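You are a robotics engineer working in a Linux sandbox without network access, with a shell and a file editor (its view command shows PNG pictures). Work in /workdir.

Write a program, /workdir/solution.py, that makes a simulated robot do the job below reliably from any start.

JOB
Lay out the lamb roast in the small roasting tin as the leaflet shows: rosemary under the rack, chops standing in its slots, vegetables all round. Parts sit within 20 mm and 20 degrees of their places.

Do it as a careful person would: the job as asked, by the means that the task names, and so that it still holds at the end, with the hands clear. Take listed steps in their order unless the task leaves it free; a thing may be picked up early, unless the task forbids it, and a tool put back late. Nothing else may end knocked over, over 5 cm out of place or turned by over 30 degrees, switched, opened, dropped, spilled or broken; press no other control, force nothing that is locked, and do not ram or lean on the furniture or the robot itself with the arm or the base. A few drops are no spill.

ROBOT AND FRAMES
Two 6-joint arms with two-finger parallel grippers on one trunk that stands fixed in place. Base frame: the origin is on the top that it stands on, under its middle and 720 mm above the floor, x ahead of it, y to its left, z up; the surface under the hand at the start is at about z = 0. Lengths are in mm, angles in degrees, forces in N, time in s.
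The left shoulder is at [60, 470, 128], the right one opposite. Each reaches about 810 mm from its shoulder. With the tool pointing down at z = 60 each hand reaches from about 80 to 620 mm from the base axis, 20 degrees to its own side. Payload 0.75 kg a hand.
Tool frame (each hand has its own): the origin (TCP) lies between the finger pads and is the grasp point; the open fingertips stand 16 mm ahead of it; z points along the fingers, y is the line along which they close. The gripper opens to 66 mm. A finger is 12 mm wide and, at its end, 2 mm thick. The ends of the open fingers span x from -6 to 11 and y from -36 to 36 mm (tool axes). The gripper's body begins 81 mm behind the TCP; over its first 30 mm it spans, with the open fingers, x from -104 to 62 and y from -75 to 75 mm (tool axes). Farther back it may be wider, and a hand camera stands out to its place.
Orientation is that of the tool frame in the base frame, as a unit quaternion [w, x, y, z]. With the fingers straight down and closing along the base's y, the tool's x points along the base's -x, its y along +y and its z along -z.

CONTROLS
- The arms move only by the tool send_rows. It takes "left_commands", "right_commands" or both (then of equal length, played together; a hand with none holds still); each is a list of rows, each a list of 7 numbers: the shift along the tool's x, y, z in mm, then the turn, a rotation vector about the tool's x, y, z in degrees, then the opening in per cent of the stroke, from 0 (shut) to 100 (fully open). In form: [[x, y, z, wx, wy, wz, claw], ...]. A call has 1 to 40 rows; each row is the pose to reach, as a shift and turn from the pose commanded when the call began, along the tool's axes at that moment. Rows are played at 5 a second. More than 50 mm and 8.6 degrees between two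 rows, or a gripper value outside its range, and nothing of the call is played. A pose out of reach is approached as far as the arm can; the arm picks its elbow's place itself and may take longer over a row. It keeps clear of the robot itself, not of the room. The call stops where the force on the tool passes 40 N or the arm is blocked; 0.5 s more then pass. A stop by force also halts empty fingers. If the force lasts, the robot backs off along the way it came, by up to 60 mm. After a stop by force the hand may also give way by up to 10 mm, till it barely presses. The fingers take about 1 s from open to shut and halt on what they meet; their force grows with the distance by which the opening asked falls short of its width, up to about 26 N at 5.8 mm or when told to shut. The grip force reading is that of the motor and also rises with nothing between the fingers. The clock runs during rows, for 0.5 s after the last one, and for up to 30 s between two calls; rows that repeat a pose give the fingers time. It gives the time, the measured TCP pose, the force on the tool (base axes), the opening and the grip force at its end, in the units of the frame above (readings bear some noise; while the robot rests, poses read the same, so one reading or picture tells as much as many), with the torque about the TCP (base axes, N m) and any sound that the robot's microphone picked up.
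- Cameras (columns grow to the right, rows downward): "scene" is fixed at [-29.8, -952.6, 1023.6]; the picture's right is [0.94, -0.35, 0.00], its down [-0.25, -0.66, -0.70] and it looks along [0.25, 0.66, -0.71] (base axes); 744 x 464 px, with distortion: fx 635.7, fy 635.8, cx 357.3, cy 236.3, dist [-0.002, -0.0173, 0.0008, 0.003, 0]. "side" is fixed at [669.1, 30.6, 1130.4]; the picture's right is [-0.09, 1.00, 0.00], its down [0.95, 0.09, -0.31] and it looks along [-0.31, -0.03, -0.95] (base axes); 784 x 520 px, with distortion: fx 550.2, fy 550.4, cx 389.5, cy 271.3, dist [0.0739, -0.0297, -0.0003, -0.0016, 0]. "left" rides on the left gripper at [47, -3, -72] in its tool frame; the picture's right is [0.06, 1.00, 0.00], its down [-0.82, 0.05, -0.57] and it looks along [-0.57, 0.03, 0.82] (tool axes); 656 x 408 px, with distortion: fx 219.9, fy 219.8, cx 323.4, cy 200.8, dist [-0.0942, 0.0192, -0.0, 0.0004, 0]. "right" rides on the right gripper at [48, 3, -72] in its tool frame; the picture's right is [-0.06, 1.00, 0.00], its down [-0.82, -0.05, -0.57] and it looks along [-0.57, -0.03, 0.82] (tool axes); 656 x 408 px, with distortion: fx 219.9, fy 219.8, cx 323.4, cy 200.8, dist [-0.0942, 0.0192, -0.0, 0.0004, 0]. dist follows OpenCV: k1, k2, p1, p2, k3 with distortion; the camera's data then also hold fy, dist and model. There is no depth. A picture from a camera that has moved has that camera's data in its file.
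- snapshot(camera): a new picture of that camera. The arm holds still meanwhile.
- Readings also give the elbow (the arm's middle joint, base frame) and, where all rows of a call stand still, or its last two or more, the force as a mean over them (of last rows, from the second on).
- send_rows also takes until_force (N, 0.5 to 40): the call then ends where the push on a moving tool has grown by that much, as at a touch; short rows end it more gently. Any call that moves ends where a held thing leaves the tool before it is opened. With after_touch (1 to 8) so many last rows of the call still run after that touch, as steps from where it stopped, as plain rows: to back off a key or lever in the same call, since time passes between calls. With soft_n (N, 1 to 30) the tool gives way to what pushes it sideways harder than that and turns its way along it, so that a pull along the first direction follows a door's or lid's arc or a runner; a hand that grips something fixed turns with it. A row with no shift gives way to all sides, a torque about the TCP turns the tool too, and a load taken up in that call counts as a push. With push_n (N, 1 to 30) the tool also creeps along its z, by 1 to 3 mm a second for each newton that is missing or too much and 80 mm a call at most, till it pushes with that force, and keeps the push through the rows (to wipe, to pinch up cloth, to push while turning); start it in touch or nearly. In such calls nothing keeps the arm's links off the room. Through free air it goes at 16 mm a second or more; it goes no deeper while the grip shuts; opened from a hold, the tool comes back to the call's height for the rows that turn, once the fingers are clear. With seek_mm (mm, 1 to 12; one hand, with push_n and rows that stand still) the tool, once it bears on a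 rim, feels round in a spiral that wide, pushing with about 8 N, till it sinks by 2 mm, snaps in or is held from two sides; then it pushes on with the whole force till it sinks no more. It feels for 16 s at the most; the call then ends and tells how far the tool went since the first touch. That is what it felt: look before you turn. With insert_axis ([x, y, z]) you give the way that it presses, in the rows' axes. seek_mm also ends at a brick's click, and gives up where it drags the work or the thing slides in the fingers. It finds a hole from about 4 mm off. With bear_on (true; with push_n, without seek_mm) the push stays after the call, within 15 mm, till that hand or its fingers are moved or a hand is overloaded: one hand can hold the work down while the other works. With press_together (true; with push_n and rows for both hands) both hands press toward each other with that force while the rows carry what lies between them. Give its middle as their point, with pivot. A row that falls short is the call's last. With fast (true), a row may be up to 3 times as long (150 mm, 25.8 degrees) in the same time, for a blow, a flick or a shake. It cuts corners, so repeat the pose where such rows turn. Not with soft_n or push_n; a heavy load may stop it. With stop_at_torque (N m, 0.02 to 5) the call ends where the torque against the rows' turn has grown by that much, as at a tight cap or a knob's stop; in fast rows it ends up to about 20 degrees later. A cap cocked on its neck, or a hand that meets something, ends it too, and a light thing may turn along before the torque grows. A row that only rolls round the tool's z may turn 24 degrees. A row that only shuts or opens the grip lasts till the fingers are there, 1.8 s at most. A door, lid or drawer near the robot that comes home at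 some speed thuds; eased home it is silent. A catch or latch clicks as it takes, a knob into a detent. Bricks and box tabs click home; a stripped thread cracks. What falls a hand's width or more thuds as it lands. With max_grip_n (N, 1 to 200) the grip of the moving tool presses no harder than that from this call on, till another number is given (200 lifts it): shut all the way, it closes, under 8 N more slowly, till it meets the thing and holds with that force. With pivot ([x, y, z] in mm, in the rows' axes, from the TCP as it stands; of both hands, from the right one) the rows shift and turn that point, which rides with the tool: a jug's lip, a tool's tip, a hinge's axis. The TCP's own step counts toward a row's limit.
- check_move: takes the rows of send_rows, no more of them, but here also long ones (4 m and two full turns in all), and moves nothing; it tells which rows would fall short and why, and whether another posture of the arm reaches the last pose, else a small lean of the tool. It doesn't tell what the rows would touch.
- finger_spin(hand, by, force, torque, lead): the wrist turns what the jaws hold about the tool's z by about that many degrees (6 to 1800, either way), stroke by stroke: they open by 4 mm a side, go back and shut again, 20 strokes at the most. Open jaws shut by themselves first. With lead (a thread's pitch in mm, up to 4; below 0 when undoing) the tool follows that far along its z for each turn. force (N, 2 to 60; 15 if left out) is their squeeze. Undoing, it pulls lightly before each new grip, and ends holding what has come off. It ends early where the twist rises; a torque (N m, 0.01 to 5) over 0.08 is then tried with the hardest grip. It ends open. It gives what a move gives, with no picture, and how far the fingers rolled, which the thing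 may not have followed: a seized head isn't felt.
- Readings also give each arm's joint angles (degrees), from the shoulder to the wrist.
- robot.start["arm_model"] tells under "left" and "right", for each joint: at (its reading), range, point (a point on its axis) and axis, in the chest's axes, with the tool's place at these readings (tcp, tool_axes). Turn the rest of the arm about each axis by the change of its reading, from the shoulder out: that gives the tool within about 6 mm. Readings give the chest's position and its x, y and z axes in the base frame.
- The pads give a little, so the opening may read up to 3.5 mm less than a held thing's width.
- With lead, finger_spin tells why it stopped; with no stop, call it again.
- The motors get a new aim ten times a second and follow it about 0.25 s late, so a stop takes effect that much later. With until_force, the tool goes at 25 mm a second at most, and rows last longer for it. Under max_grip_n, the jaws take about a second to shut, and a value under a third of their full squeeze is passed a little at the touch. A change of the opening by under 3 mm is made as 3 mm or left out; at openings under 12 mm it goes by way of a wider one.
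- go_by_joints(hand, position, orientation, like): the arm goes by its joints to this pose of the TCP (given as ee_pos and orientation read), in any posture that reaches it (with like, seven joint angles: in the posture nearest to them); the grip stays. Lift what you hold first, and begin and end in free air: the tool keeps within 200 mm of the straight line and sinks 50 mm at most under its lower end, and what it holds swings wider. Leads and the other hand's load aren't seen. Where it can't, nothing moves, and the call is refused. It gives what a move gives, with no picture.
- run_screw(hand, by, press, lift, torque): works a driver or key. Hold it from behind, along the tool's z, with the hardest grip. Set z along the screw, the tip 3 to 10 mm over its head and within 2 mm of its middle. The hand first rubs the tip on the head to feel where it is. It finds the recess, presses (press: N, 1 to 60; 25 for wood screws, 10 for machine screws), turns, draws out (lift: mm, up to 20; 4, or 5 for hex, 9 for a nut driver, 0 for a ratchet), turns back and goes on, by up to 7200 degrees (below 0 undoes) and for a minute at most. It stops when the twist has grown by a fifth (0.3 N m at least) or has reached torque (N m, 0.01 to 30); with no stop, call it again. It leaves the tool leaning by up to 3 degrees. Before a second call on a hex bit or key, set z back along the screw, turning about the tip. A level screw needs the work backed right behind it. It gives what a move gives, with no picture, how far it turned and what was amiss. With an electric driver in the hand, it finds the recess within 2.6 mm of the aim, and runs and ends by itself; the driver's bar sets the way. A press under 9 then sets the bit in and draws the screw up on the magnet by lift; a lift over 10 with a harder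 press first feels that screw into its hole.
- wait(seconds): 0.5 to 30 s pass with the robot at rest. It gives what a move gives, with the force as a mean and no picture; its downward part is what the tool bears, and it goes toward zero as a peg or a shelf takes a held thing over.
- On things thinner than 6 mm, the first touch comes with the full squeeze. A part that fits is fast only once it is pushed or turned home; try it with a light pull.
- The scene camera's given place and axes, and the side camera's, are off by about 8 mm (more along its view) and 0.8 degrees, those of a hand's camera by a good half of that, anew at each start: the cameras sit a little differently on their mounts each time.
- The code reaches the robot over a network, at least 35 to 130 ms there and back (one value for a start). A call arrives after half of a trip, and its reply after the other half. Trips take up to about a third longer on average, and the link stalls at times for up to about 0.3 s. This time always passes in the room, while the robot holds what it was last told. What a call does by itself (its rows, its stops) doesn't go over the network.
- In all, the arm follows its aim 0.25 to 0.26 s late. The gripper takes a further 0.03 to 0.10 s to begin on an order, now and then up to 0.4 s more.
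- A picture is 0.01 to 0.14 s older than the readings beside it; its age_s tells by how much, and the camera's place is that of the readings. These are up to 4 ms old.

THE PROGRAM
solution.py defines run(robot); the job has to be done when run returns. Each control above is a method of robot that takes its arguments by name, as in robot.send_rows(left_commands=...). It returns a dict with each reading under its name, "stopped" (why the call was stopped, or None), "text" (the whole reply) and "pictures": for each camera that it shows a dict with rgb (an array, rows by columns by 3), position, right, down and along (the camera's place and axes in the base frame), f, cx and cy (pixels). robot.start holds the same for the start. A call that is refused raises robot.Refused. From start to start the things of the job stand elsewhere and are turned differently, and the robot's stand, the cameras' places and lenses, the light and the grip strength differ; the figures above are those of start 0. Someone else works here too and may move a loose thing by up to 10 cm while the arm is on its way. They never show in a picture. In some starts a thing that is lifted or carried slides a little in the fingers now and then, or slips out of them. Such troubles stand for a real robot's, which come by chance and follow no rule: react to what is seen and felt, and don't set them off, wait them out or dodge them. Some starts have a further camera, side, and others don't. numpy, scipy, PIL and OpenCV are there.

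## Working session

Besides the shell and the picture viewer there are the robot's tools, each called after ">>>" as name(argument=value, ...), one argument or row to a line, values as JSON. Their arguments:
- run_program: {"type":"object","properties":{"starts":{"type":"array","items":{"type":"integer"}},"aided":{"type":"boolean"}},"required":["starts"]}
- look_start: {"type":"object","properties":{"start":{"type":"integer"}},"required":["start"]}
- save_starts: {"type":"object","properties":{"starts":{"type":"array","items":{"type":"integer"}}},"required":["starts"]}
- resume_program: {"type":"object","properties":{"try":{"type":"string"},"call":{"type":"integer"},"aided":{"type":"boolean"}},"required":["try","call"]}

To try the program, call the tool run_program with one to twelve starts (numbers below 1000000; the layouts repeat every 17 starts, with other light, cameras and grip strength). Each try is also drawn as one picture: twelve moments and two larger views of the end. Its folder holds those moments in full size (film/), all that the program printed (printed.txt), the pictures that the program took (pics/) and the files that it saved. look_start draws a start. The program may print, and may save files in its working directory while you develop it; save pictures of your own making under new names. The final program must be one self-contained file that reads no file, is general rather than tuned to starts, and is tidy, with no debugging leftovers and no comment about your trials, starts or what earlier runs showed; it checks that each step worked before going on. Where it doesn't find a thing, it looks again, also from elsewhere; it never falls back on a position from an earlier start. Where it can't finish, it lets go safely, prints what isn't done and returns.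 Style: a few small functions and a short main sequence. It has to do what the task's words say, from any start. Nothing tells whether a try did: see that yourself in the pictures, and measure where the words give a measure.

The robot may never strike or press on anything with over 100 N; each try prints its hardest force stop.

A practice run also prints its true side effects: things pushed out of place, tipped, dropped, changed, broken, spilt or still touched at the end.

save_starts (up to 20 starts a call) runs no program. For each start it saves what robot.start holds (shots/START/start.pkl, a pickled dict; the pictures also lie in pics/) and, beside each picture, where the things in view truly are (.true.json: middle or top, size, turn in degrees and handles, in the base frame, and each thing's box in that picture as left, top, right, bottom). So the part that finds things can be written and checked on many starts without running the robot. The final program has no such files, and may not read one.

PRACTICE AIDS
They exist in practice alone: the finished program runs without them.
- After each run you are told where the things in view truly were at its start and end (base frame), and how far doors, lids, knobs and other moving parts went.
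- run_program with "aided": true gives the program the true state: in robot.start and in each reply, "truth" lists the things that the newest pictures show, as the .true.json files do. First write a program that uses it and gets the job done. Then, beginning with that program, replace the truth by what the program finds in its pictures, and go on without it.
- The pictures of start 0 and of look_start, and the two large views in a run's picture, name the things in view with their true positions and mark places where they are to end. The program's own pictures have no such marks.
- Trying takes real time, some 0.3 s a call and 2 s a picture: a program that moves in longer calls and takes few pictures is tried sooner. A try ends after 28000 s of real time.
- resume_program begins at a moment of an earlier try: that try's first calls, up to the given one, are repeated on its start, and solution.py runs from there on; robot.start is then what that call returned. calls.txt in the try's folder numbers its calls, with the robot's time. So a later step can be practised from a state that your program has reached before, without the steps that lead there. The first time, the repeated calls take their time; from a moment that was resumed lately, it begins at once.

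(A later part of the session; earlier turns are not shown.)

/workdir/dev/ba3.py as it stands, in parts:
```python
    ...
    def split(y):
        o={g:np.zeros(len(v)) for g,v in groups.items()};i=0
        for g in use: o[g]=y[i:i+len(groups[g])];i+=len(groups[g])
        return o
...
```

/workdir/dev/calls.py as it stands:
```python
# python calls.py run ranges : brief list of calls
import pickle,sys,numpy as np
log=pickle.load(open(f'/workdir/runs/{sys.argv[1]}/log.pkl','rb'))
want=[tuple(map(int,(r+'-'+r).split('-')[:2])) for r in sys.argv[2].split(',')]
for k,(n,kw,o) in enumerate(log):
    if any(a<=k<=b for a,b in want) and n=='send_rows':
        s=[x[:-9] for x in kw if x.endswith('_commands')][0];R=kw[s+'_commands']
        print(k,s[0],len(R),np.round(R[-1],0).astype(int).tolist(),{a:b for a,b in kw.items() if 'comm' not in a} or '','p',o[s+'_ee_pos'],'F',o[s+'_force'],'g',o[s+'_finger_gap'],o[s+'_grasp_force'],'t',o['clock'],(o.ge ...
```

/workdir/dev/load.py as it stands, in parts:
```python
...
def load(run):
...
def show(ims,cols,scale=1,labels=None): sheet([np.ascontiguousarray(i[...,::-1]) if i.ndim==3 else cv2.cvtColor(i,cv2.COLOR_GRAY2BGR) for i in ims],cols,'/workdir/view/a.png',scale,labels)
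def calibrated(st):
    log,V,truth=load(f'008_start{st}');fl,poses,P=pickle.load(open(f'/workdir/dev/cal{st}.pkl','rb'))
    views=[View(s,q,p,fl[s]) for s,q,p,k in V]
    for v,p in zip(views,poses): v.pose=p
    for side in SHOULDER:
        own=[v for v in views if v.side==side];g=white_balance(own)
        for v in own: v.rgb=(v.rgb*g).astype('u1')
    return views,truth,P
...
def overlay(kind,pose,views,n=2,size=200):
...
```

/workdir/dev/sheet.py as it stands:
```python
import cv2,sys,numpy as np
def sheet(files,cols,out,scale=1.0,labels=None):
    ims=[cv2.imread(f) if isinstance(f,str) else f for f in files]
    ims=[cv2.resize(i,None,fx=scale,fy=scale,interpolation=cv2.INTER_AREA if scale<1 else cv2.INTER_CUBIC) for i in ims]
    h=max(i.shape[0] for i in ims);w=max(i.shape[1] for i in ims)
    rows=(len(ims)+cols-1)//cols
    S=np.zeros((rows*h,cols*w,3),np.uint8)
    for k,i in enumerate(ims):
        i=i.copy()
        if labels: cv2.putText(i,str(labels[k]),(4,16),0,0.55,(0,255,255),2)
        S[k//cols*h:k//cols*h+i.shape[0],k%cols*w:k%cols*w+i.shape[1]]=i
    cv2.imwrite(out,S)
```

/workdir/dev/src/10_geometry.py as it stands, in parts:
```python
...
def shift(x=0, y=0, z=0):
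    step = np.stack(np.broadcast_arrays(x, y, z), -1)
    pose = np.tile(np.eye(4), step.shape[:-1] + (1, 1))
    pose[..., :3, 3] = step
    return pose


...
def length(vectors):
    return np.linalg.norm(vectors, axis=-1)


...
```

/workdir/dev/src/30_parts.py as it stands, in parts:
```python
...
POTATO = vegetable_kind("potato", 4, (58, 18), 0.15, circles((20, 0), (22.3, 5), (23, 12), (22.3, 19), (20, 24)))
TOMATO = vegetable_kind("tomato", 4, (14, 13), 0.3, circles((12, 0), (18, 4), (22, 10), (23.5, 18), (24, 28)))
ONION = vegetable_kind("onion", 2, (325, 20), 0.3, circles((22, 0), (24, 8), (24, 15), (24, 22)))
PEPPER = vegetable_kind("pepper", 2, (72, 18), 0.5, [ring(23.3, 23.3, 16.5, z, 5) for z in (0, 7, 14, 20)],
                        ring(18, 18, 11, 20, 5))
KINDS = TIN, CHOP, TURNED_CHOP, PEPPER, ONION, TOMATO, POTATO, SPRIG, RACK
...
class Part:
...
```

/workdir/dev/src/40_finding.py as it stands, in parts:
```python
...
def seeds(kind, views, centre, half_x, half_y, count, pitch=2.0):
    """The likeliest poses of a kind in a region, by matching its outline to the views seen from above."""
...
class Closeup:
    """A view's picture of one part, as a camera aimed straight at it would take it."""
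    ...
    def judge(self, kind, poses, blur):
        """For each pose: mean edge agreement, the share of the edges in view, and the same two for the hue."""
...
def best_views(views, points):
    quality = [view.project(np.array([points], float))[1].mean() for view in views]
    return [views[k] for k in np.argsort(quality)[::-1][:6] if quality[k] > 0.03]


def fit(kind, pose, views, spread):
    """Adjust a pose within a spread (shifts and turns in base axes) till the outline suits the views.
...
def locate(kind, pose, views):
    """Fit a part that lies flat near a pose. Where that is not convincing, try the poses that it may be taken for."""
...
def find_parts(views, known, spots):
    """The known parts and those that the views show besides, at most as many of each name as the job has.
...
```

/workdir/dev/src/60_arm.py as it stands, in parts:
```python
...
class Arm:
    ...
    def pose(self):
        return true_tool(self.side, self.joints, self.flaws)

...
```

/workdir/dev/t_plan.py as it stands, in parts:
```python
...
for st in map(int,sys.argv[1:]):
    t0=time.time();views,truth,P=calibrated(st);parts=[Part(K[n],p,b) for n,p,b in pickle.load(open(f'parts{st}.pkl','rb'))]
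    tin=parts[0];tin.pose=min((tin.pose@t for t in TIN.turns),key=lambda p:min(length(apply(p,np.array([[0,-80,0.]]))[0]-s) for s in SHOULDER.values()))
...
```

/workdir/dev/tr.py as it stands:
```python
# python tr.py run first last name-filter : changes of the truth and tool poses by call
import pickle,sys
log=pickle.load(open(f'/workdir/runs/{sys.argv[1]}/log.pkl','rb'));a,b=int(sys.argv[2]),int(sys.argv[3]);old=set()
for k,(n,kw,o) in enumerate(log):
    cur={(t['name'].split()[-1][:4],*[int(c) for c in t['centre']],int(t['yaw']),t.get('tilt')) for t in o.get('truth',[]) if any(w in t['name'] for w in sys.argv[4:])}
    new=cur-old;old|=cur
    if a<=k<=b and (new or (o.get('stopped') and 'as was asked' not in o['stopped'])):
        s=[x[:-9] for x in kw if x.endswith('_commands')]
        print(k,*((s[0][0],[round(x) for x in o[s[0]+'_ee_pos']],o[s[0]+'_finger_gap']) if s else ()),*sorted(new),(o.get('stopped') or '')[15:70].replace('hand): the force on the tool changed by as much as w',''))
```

```bash
cd /workdir/dev; python calls.py 017_start61 735-750; python calls.py 017_start58 957-972; python tr.py 017_start58 950 990 tomato; python tr.py 017_start61 725 770 tomato
```

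```text
735 r 3 [-1, 5, 17, -1, 0, 0, 0]  p [254.3, -118.7, 83.1] F [0.0, 1.4, 2.8] g 45.6 3.2 t 1177.4 
736 r 2 [-1, -1, 9, 0, 0, 0, 0]  p [254.8, -117.5, 74.3] F [0.5, 1.0, 3.4] g 45.6 4.0 t 1178.4 
737 r 2 [-1, 0, 9, 0, 0, 0, 0]  p [254.3, -117.7, 64.7] F [0.3, 0.4, 3.0] g 45.6 3.4 t 1179.4 
738 r 2 [0, 0, 9, 0, 0, 0, 0]  p [254.4, -116.2, 56.6] F [0.0, 0.8, 3.3] g 45.6 4.0 t 1180.4 
739 r 2 [1, 1, 10, 0, 0, 0, 0]  p [253.5, -116.9, 46.1] F [0.9, 0.8, 1.9] g 45.6 3.5 t 1181.4 
740 r 2 [1, 0, 6, 0, 0, 0, 0]  p [253.4, -117.6, 40.2] F [0.5, 1.2, 2.8] g 45.6 3.3 t 1182.4 
741 r 2 [1, -1, 4, 0, 0, 0, 0]  p [254.3, -117.7, 35.6] F [-0.8, 0.7, 2.3] g 45.6 3.8 t 1183.4 
742 r 2 [0, 0, 4, 0, 0, 0, 0]  p [254.6, -117.0, 32.4] F [-0.1, 1.0, 5.9] g 45.6 3.3 t 1184.4 
743 r 2 [0, 0, 4, 0, 0, 0, 0]  p [254.9, -116.7, 30.3] F [-1.0, -0.5, 6.2] g 45.6 3.4 t 1185.4 
744 r 2 [0, 1, 6, 0, 0, 0, 0]  p [253.8, -118.2, 21.6] F [0.5, -0.7, 4.4] g 42.0 9.6 t 1186.9 stopped in row 2 (right hand): the held thing left the tool; the commanded pose is now the measured one
745 r 1 [0, 0, 0, 0, 0, 0, 86] {'max_grip_n': 200} p [253.6, -118.1, 21.6] F [-0.6, -0.3, 0.9] g 57.1 0.0 t 1187.9 
746 r 8 [2, 0, -75, 0, 0, 0, 86]  p [251.8, -122.2, 87.3] F [0.2, 0.8, -5.0] g 57.1 0.0 t 1190.1 
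747 r 35 [12, -99, -159, 14, 5, -144, 100]  p [310.3, -38.8, 256.1] F [-6.6, -7.9, -4.3] g 66.0 0.0 t 1197.9 
749 r 28 [-89, -122, -18, -21, -24, 170, 100]  p [242.2, -168.8, 251.0] F [5.2, 7.8, 3.3] g 66.0 0.0 t 1204.3 
957 r 3 [-3, 0, 16, 0, -1, 0, 0]  p [262.6, -77.9, 76.6] F [-0.1, 1.2, 2.8] g 45.0 4.7 t 1757.1 
958 r 2 [0, 1, 8, 0, 0, 0, 0]  p [263.0, -77.7, 69.3] F [0.0, 1.0, 3.3] g 44.9 4.8 t 1758.1 
959 r 2 [-1, 0, 10, 0, 0, 0, 0]  p [263.8, -77.5, 59.1] F [0.3, 1.3, 3.6] g 44.9 5.0 t 1759.1 
960 r 2 [-2, 0, 9, 0, 0, 0, 0]  p [263.6, -77.7, 50.5] F [0.9, 1.4, 3.0] g 44.9 4.4 t 1760.0 
961 r 2 [-1, 0, 9, 0, 0, 0, 0]  p [263.1, -78.1, 40.9] F [1.4, 1.2, 2.8] g 44.9 4.6 t 1761.0 
962 r 2 [-1, 0, 7, 0, 0, 0, 0]  p [263.1, -77.5, 34.6] F [1.0, 1.7, 3.0] g 44.9 4.5 t 1762.0 
963 r 2 [-1, 0, 5, 0, 0, 0, 0]  p [262.4, -76.9, 29.4] F [-0.3, 2.4, 3.0] g 44.9 4.6 t 1763.0 
964 r 2 [0, 2, 4, 0, 0, 0, 0]  p [262.4, -76.7, 26.9] F [1.1, 2.6, 3.4] g 44.5 3.7 t 1763.9 
965 r 2 [0, 1, 4, 0, 0, 0, 0]  p [263.3, -76.9, 21.9] F [1.5, 2.3, 1.0] g 41.7 3.7 t 1765.4 stopped in row 2 (right hand): the held thing left the tool; the commanded pose is now the measured one
966 r 1 [0, 0, 0, 0, 0, 0, 86] {'max_grip_n': 200} p [263.1, -77.3, 21.9] F [0.3, 1.8, 1.4] g 56.7 0.0 t 1766.4 
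967 r 8 [6, -2, -75, 0, 0, 0, 86]  p [261.9, -80.4, 86.9] F [0.3, 1.7, -5.9] g 56.7 0.2 t 1768.5 
968 r 40 [82, 3, -158, 11, 5, -79, 100]  p [321.7, -46.5, 261.4] F [-5.1, -4.8, -2.7] g 65.7 0.0 t 1777.3 
969 r 2 [0, 0, 0, 0, 0, 0, 100]  p [321.7, -46.4, 261.5] F [-3.4, -6.0, -3.9] g 65.7 0.1 t 1778.3 
971 r 28 [-94, -118, -16, -21, -24, 171, 100]  p [255.4, -177.3, 253.7] F [6.7, 8.2, 3.2] g 65.7 0.1 t 1784.7 
951 r [505, -552, 35] 45.0 ('half', 506, -549, 26, -146, 0) 
952 r [501, -552, 84] 45.0 ('half', 502, -549, 75, -146, 1) 
953 r [308, -101, 201] 45.0 ('half', 312, -102, 191, 163, 1) 
954 r [263, -78, 144] 45.0 ('half', 267, -78, 134, -166, 3) 
956 r [264, -77, 93] 45.0 ('half', 268, -76, 83, -166, 1) 
957 r [263, -78, 77] 45.0 ('half', 266, -77, 67, -166, 0) 
958 r [263, -78, 69] 44.9 ('half', 267, -77, 59, -166, 0) 
959 r [264, -78, 59] 44.9 ('half', 268, -77, 49, -166, 0) 
960 r [264, -78, 50] 44.9 ('half', 267, -77, 40, -166, 0) 
961 r [263, -78, 41] 44.9 ('half', 267, -77, 31, -166, 1) 
962 r [263, -78, 35] 44.9 ('half', 267, -77, 24, -166, 1) 
963 r [262, -77, 29] 44.9 ('half', 266, -76, 19, -166, 0) 
964 r [262, -77, 27] 44.5 ('half', 266, -76, 18, -165, 0) 
965 r [263, -77, 22] 41.7 ('half', 267, -76, 18, -162, 0) 2 (right hand): the held thing left the tool; the comma
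730 r [172, -292, 28] 45.6 ('half', 171, -292, 14, -26, 0) 
731 r [170, -296, 88] 45.6 ('half', 169, -295, 74, -26, 1) 
732 r [255, -118, 155] 45.6 ('half', 254, -118, 140, 59, 1) 
733 ('half', 254, -117, 140, 59, 1) 
734 r [257, -114, 100] 45.6 ('half', 256, -114, 86, 59, 1) 
735 r [254, -119, 83] 45.6 ('half', 254, -118, 69, 60, 0) 
736 r [255, -118, 74] 45.6 ('half', 255, -117, 60, 59, 0) 
737 r [254, -118, 65] 45.6 ('half', 254, -118, 51, 59, 0) 
738 r [254, -116, 57] 45.6 ('half', 254, -116, 43, 60, 0) 
739 r [254, -117, 46] 45.6 ('half', 253, -117, 32, 59, 0) 
740 r [253, -118, 40] 45.6 ('half', 253, -117, 26, 59, 0) 
741 r [254, -118, 36] 45.6 ('half', 254, -117, 22, 59, 1) 
742 r [255, -117, 32] 45.6 ('half', 255, -116, 18, 59, 0) 
744 r [254, -118, 22] 42.0 ('half', 254, -118, 18, 59, 0) 2 (right hand): the held thing left the tool; the comma
```

```bash
cd /workdir/dev
cat > t_find.py <<'E'
exec(open('load.py').read())
def evidence(part,views):
    k=part.kind;m=part.middle;r=length(k.body-k.body.mean(0)).max()+14
    return sum(c.weight*c.judge(k,part.pose[None],.7)[1,0] for c in [Closeup(v,k,m,r) for v in best_views(views,part.points)])
for st in map(int,sys.argv[1:]):
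    views,truth,P=calibrated(st);t=time.time()
    parts=find_parts(views,[],[]);pickle.dump([(KINDS.index(p.kind),p.pose,p.belief) for p in parts],open(f'parts{st}.pkl','wb'))
    T=np.array([t['centre'] for t in truth])
    miss=[(t['name'],t['centre']) for t in truth if min(length((p.middle-t['centre'])[:2]) for p in parts)>25]
    print(st,len(parts),' '.join('%s%.0f/%.1f'%(p.kind.name[:2],100*p.belief,evidence(p,views)) for p in parts),'MISS',miss,flush=True)
E
ls parts*.pkl | head -3; grep -n "parts" t_plan.py | head -3
```

```text
parts0.pkl
parts1.pkl
parts10.pkl
7:    t0=time.time();views,truth,P=calibrated(st);parts=[Part(K[n],p,b) for n,p,b in pickle.load(open(f'parts{st}.pkl','rb'))]
8:    tin=parts[0];tin.pose=min((tin.pose@t for t in TIN.turns),key=lambda p:min(length(apply(p,np.array([[0,-80,0.]]))[0]-s) for s in SHOULDER.values()))
9:    bare=bare_ground(views,tin);seen=np.concatenate([p.points for p in parts]);done=[];out=[]
```

```bash
cd /workdir/dev; sed -n 1,6p t_plan.py | cut -c1-200; sed -i "s/(KINDS.index(p.kind),p.pose,p.belief)/(p.kind.name,p.pose,p.belief)/" t_find.py; (python t_find.py 0 1 2 3 4 5 6 7 8 > /tmp/f1.txt 2>&1 &  python t_find.py 9 10 11 12 13 14 15 16 > /tmp/f2.txt 2>&1; wait); cat /tmp/f1.txt /tmp/f2.txt
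```

```text
exec(open('load.py').read())
class A:
    def __init__(s,side): s.side=side;s.flaws=np.zeros(15)
    def joints_for(s,p): return inverse(s.side,p)
arms=[A('left'),A('right')];K={k.name:k for k in KINDS[::-1]}
for st in map(int,sys.argv[1:]):
Still running in the background as job /tmp/bash_jobs.1000/906cfa3c2b7f (pid 6890).
```

```bash
cat /tmp/f1.txt /tmp/f2.txt | sed 's/ MISS \[\]//'
```

```text
0 21 ti55/2.4 ch61/2.7 ch57/2.1 ch57/2.1 ch54/2.5 ch56/3.2 pe72/1.9 pe63/2.5 on64/2.3 on79/2.9 to76/2.7 to77/1.7 to75/2.3 to80/2.4 po67/2.6 po64/3.3 po62/3.0 po63/2.2 sp33/3.1 sp26/2.1 ra30/2.6
1 21 ti64/2.4 ch55/2.7 ch54/2.5 ch51/2.3 ch54/2.3 ch55/3.1 pe73/2.8 pe70/2.4 on73/3.2 on73/2.4 to78/2.2 to81/2.8 to69/2.9 to71/2.4 po68/3.4 po68/3.1 po63/2.6 po66/2.6 sp37/2.1 sp25/2.0 ra32/2.6
2 21 ti61/1.9 ch65/3.2 ch60/2.8 ch64/3.5 ch59/3.1 ch62/2.6 pe77/3.1 pe75/1.9 on81/2.6 on79/2.1 to82/2.9 to76/2.4 to73/2.2 to68/2.0 po69/2.9 po68/3.1 po67/3.1 po69/2.2 sp31/2.3 sp28/2.4 ra26/2.5
3 21 ti62/2.4 ch62/2.9 ch63/2.6 ch58/2.7 ch62/2.9 ch60/2.7 pe74/3.0 pe75/3.2 on82/3.1 on80/2.4 to81/2.7 to76/3.3 to75/2.2 to71/2.5 po67/2.8 po71/3.2 po61/2.5 po71/2.6 sp37/2.7 sp33/2.6 ra30/2.7
4 21 ti67/1.9 ch59/2.6 ch60/3.1 ch57/2.2 ch54/2.8 ch53/2.6 pe71/3.7 pe68/2.9 on70/3.1 on68/2.5 to78/2.9 to78/3.6 to62/2.3 to74/2.9 po58/2.2 po65/2.1 po61/2.9 po64/3.2 sp28/2.6 sp25/2.5 ra26/3.0
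5 20 ti67/1.8 ch53/2.8 ch50/2.9 ch49/3.1 ch46/2.5 ch48/2.5 pe62/2.7 pe66/2.6 on76/3.3 on70/2.7 to75/2.5 to81/2.9 to77/2.0 to77/1.8 po63/3.0 po62/3.2 po70/3.1 sp26/3.0 sp30/2.0 ra25/2.5 MISS [('potato round', [143.0, -325.0, 12.0])]
6 21 ti72/1.8 ch58/2.4 ch55/2.8 ch56/2.1 ch53/2.9 ch55/2.2 pe70/2.5 pe66/2.5 on73/2.6 on73/2.4 to78/2.6 to78/2.9 to81/3.3 to81/2.8 po69/2.7 po67/2.3 po57/3.3 po72/2.8 sp30/2.5 sp21/2.5 ra31/2.6
7 21 ti67/2.0 ch61/3.2 ch61/3.3 ch57/2.6 ch53/2.4 ch57/2.9 pe69/3.2 pe64/3.4 on78/2.9 on80/2.3 to82/3.4 to73/2.8 to78/1.9 to72/3.3 po68/2.3 po67/3.4 po64/2.5 po65/2.6 sp31/3.2 sp28/3.0 ra28/2.1
8 21 ti67/2.2 ch61/2.6 ch62/2.3 ch57/2.4 ch58/2.8 ch58/2.9 pe75/2.6 pe73/2.4 on79/2.9 on77/3.3 to84/3.3 to78/2.0 to76/3.2 to76/3.1 po64/3.2 po60/2.9 po69/2.8 po67/2.6 sp36/3.5 sp33/2.7 ra33/3.2
9 21 ti54/2.4 ch60/3.2 ch62/2.9 ch62/2.7 ch58/3.1 ch57/3.0 pe73/3.2 pe72/2.3 on74/2.9 on79/2.9 to80/3.8 to80/2.9 to71/2.3 to67/3.0 po64/2.8 po70/2.4 po70/3.0 po65/2.0 sp39/2.7 sp35/2.9 ra31/3.1
10 21 ti68/1.7 ch60/2.3 ch57/2.7 ch61/3.0 ch56/2.1 ch56/2.4 pe74/2.9 pe69/2.8 on70/3.2 on78/3.5 to78/2.5 to79/2.3 to77/3.0 to77/2.6 po68/2.5 po68/2.1 po63/2.4 po66/3.4 sp40/2.1 sp28/2.5 ra31/2.7
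11 21 ti62/1.9 ch60/2.3 ch58/2.8 ch56/2.1 ch52/2.8 ch57/2.5 pe68/3.0 pe73/2.0 on73/3.2 on71/2.1 to78/2.8 to73/2.9 to69/2.4 to68/3.0 po63/2.7 po61/2.9 po66/3.6 po65/2.6 sp27/3.1 sp23/3.0 ra23/2.5 MISS [('lamb chop', [311.0, 487.0, 23.0]), ('lamb chop', [397.0, 488.0, 23.0])]
12 21 ti63/1.7 ch58/2.7 ch58/2.5 ch56/2.6 ch57/2.6 ch58/2.6 pe73/2.3 pe62/2.0 on73/3.1 on67/3.0 to82/3.3 to79/2.8 to79/2.6 to72/2.0 po62/2.4 po68/3.3 po64/2.7 po66/2.9 sp26/2.4 sp23/2.6 ra30/2.3
13 21 ti56/2.1 ch57/2.5 ch57/2.5 ch57/2.9 ch56/2.9 ch57/2.8 pe75/3.3 pe71/2.7 on71/2.8 on70/3.3 to78/3.2 to78/2.7 to73/2.2 to69/2.3 po69/2.9 po68/2.4 po67/2.4 po62/2.1 sp32/2.6 sp35/2.2 ra29/2.6
14 21 ti62/1.7 ch60/2.8 ch61/3.3 ch57/2.6 ch55/2.7 ch54/3.1 pe72/2.6 pe69/2.5 on74/3.1 on72/2.8 to81/2.5 to75/2.0 to68/3.3 to74/2.9 po65/2.5 po66/3.1 po64/2.9 po68/2.1 sp30/1.7 sp32/3.2 ra34/3.3
15 21 ti66/1.9 ch62/2.8 ch60/2.8 ch57/2.3 ch55/2.7 ch60/2.8 pe74/3.1 pe72/2.3 on77/2.8 on75/3.1 to80/3.0 to78/1.9 to71/3.1 to67/2.6 po65/3.2 po67/3.2 po62/2.5 po73/3.2 sp32/3.3 sp22/2.8 ra27/3.2
16 21 ti68/2.2 ch55/2.6 ch58/2.4 ch59/2.9 ch59/2.8 ch55/2.3 pe75/3.5 pe69/3.1 on78/2.7 on74/3.1 to83/2.3 to79/2.2 to77/2.8 to79/2.4 po68/2.8 po70/3.2 po64/3.0 po62/2.5 sp27/2.5 sp30/2.1 ra24/2.6
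```

```bash
cd /workdir/dev; cat > /tmp/t.py <<'E'
exec(open('load.py').read())
views,truth,P=calibrated(5)
S=seeds(POTATO,views,(345,-70),345,760,20)
print([tuple(s[:3,3].round().astype(int).tolist()) for s in S])
p=locate(POTATO,shift(143,-325,0),views);print(p.belief,p.pose[:3,3])
show(overlay(POTATO,p.pose,views,5),5)
E
python /tmp/t.py
```

```text
Traceback (most recent call last):
  File "/tmp/t.py", line 1, in <module>
    exec(open('load.py').read())
    ~~~~^^^^^^^^^^^^^^^^^^^^^^^^
  File "<string>", line 5, in <module>
ModuleNotFoundError: No module named 'sheet'
```

View /workdir/view/a.png

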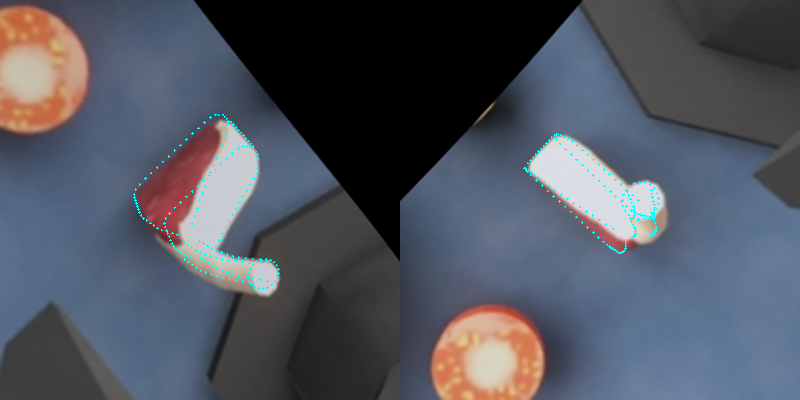

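```bash
cd /workdir/dev; cp /tmp/t.py t_tmp.py; python t_tmp.py
```

```text
[(414, -440, 0), (318, -418, 0), (168, -144, 0), (170, 64, 0), (562, -394, 0), (132, -656, 0), (260, -614, 12), (34, -806, 12), (626, 182, 12), (298, -308, 12), (154, -324, 0), (90, -736, 0), (614, 132, 0), (90, -800, 0), (204, -610, 12), (540, -734, 0), (528, -770, 12), (32, -638, 0), (132, -610, 12), (104, -766, 0)]
0.6467586352653335 [ 155.04 -324.61   -0.47]
```

View /workdir/view/a.png

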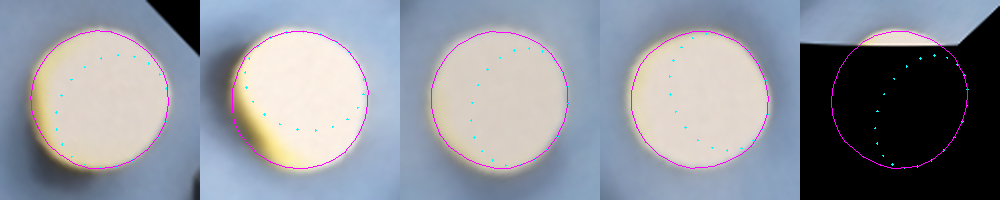

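```bash
cd /workdir/dev; cat > t_tmp.py <<'E'
exec(open('load.py').read())
K={k.name:k for k in KINDS[::-1]}
for st in range(17):
    views,truth,P=calibrated(st);o={}
    for n,p,b in pickle.load(open(f'parts{st}.pkl','rb')):
        if n in('tin','rack'):continue
        part=Part(K[n],p);k=part.kind;m=part.middle;r=length(k.body-k.body.mean(0)).max()+14
        e,s,h,hs=sum(c.weight*c.judge(k,p[None],.7)[:,0] for c in [Closeup(v,k,m,r) for v in best_views(views,part.points)])
        o.setdefault(n,[]).append(h/hs/k.share)
    print(st,' '.join('%s %.1f'%(n[:3],min(v)) for n,v in o.items()),flush=True)
E
python t_tmp.py
```

```text
0 cho 1.6 pep 1.8 oni 1.2 tom 1.2 pot 2.5 spr 0.8
1 cho 1.7 pep 1.7 oni 1.9 tom 3.0 pot 3.3 spr 0.8
2 cho 1.7 pep 1.9 oni 2.0 tom 3.0 pot 4.9 spr 0.9
3 cho 1.7 pep 1.9 oni 1.4 tom 3.0 pot 5.2 spr 0.9
4 cho 1.6 pep 2.0 oni 2.3 tom 3.2 pot 5.1 spr 0.8
5 cho 1.3 pep 1.1 oni 1.5 tom 2.2 pot 2.8 spr 0.8
6 cho 1.6 pep 1.5 oni 1.9 tom 3.0 pot 4.6 spr 0.8
7 cho 1.7 pep 1.8 oni 1.6 tom 2.3 pot 3.3 spr 0.8
8 cho 1.7 pep 1.9 oni 1.6 tom 2.3 pot 5.4 spr 0.9
9 cho 1.7 pep 1.7 oni 1.7 tom 2.4 pot 3.4 spr 0.9
10 cho 1.7 pep 1.9 oni 2.1 tom 3.2 pot 4.4 spr 0.9
11 cho 1.7 pep 2.0 oni 2.0 tom 3.3 pot 3.6 spr 0.9
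12 cho 1.7 pep 1.9 oni 1.9 tom 3.1 pot 4.3 spr 0.8
13 cho 1.7 pep 1.8 oni 1.8 tom 2.9 pot 1.5 spr 0.9
14 cho 1.7 pep 2.0 oni 1.6 tom 1.6 pot 2.3 spr 0.9
15 cho 1.7 pep 1.8 oni 1.4 tom 3.2 pot 4.3 spr 0.7
16 cho 1.6 pep 1.8 oni 1.6 tom 2.8 pot 4.5 spr 0.9
```

```bash
cd /workdir/dev; cat > t_tmp.py <<'E'
exec(open('load.py').read())
K={k.name:k for k in KINDS[::-1]};VEG=PEPPER,ONION,TOMATO,POTATO
best={}
for st in map(int,sys.argv[1:]):
    views,truth,P=calibrated(st)
    for n,p,b in pickle.load(open(f'parts{st}.pkl','rb')):
        if K[n] not in VEG:continue
        for k in VEG:
            if k is K[n]: continue
            part=Part(k,p);m=part.middle;r=length(k.body-k.body.mean(0)).max()+14;C=[Closeup(v,k,m,r) for v in best_views(views,part.points)]
            e,s,h,hs=sum(c.weight*c.judge(k,p[None],.7)[:,0] for c in C)
            if h/hs>.05:
                f=fit(replace(k,share=.01),p,views,(3,3,3,0,0,15));best.setdefault((n,k.name),[]).append((round(float(h/hs),2),round(float(f.belief),2)))
for key,v in best.items(): print(key,len(v),'top hue',sorted(v)[-3:],'top edge',sorted(v,key=lambda x:x[1])[-3:])
E
python t_tmp.py 0 1 2 3 4 5 6 7 8 >/tmp/f1.txt & python t_tmp.py 9 10 11 12 13 14 15 16 > /tmp/f2.txt; wait; cat /tmp/f1.txt /tmp/f2.txt
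```

```text
('pepper', 'potato') 18 top hue [(0.96, 0.44), (0.98, 0.44), (0.98, 0.45)] top edge [(0.91, 0.54), (0.91, 0.54), (0.94, 0.54)]
('tomato', 'potato') 3 top hue [(0.06, 0.46), (0.08, 0.45), (0.29, 0.47)] top edge [(0.08, 0.45), (0.06, 0.46), (0.29, 0.47)]
('tomato', 'onion') 21 top hue [(0.15, 0.74), (0.16, 0.72), (0.18, 0.77)] top edge [(0.14, 0.77), (0.07, 0.78), (0.06, 0.79)]
('potato', 'pepper') 31 top hue [(0.6, 0.42), (0.65, 0.43), (0.71, 0.39)] top edge [(0.47, 0.44), (0.47, 0.45), (0.5, 0.45)]
('onion', 'tomato') 6 top hue [(0.1, 0.76), (0.11, 0.69), (0.18, 0.68)] top edge [(0.08, 0.78), (0.07, 0.78), (0.08, 0.82)]
('pepper', 'potato') 16 top hue [(0.96, 0.57), (0.97, 0.51), (0.98, 0.55)] top edge [(0.84, 0.54), (0.98, 0.55), (0.96, 0.57)]
('onion', 'tomato') 8 top hue [(0.1, 0.72), (0.14, 0.62), (0.15, 0.67)] top edge [(0.1, 0.71), (0.1, 0.72), (0.05, 0.72)]
('tomato', 'onion') 15 top hue [(0.16, 0.68), (0.16, 0.73), (0.18, 0.7)] top edge [(0.11, 0.74), (0.14, 0.76), (0.13, 0.79)]
('potato', 'pepper') 27 top hue [(0.45, 0.38), (0.47, 0.44), (0.49, 0.4)] top edge [(0.47, 0.44), (0.38, 0.46), (0.2, 0.46)]
('tomato', 'potato') 1 top hue [(0.1, 0.46)] top edge [(0.1, 0.46)]
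```

```bash
cd /workdir/dev; cat > t_tmp.py <<'E'
import glob,re,numpy as np,collections
R=collections.defaultdict(list)
for f in sorted(glob.glob('/workdir/runs/01[67]_start*/lines.txt')):
    L=[l.split() for l in open(f)]
    for i,l in enumerate(L[:-2]):
        if '->' in l and L[i+1][1]=='see' and L[i+2][1]=='see' and L[i+1][2]==L[i+2][2]==l[1]:
            z=float(' '.join(l).split(']')[0].split()[-1]);n=l[1]+('S' if l[1]=='chop' and z>34 else '')
            R[n].append((float(L[i+1][3]),float(L[i+2][3]),f.split('start')[1][:2]+':'+l[0]))
for n,v in R.items():
    a=np.array([x[:2] for x in v]);r=a[:,1]/a[:,0].clip(.01)
    print(n,len(v),'first',np.percentile(a[:,0],[10,50]).round(2),'both',np.percentile(a[:,1],[10,50]).round(2),'lowest ratio',[v[i] for i in np.argsort(r)[:3]],'lowest both',[v[i] for i in np.argsort(a[:,1])[:4]])
E
python t_tmp.py
```

```text
sprig 22 first [0.28 0.33] both [0.29 0.35] lowest ratio [(0.46, 0.36, '61:82'), (0.41, 0.33, '51:50'), (0.39, 0.34, '42:80')] lowest both [(0.18, 0.24, '50:50'), (0.26, 0.26, '66:111'), (0.32, 0.29, '61:50'), (0.33, 0.32, '55:50')]
rack 12 first [0.3  0.32] both [0.12 0.34] lowest ratio [(0.32, 0.08, '58:147'), (0.35, 0.1, '43:112'), (0.34, 0.34, '50:108')] lowest both [(0.32, 0.08, '58:147'), (0.35, 0.1, '43:112'), (0.31, 0.32, '61:146'), (0.31, 0.32, '66:171')]
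chop 58 first [0.5  0.62] both [0.56 0.65] lowest ratio [(0.44, 0.06, '42:452'), (0.34, 0.17, '42:468'), (0.66, 0.61, '58:521')] lowest both [(0.44, 0.06, '42:452'), (0.34, 0.17, '42:468'), (0.45, 0.43, '55:147'), (0.41, 0.48, '42:282')]
chopS 50 first [0.26 0.39] both [0.28 0.38] lowest ratio [(0.28, 0.22, '58:1034'), (0.48, 0.39, '55:238'), (0.39, 0.32, '66:415')] lowest both [(0.22, 0.19, '58:221'), (0.21, 0.19, '58:313'), (0.23, 0.21, '58:267'), (0.28, 0.22, '58:1034')]
potato 45 first [0.55 0.7 ] both [0.6 0.7] lowest ratio [(0.68, 0.3, '51:611'), (0.72, 0.66, '51:642'), (0.73, 0.69, '61:567')] lowest both [(0.68, 0.3, '51:611'), (0.55, 0.56, '51:853'), (0.54, 0.58, '51:773'), (0.55, 0.59, '51:1132')]
tomato 20 first [0.8  0.83] both [0.86 0.88] lowest ratio [(0.86, 0.87, '50:771'), (0.85, 0.86, '66:690'), (0.81, 0.82, '55:723')] lowest both [(0.64, 0.74, '55:630'), (0.81, 0.82, '55:723'), (0.84, 0.86, '59:724'), (0.85, 0.86, '66:690')]
pepper 10 first [0.69 0.75] both [0.73 0.78] lowest ratio [(0.74, 0.69, '55:785'), (0.74, 0.73, '55:815'), (0.78, 0.79, '59:785')] lowest both [(0.74, 0.69, '55:785'), (0.69, 0.73, '50:884'), (0.74, 0.73, '55:815'), (0.68, 0.74, '50:856')]
onion 9 first [0.69 0.76] both [0.71 0.79] lowest ratio [(0.77, 0.69, '59:847'), (0.78, 0.79, '61:851'), (0.77, 0.79, '59:816')] lowest both [(0.77, 0.69, '59:847'), (0.7, 0.72, '55:847'), (0.69, 0.76, '61:882'), (0.77, 0.79, '59:816')]
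```

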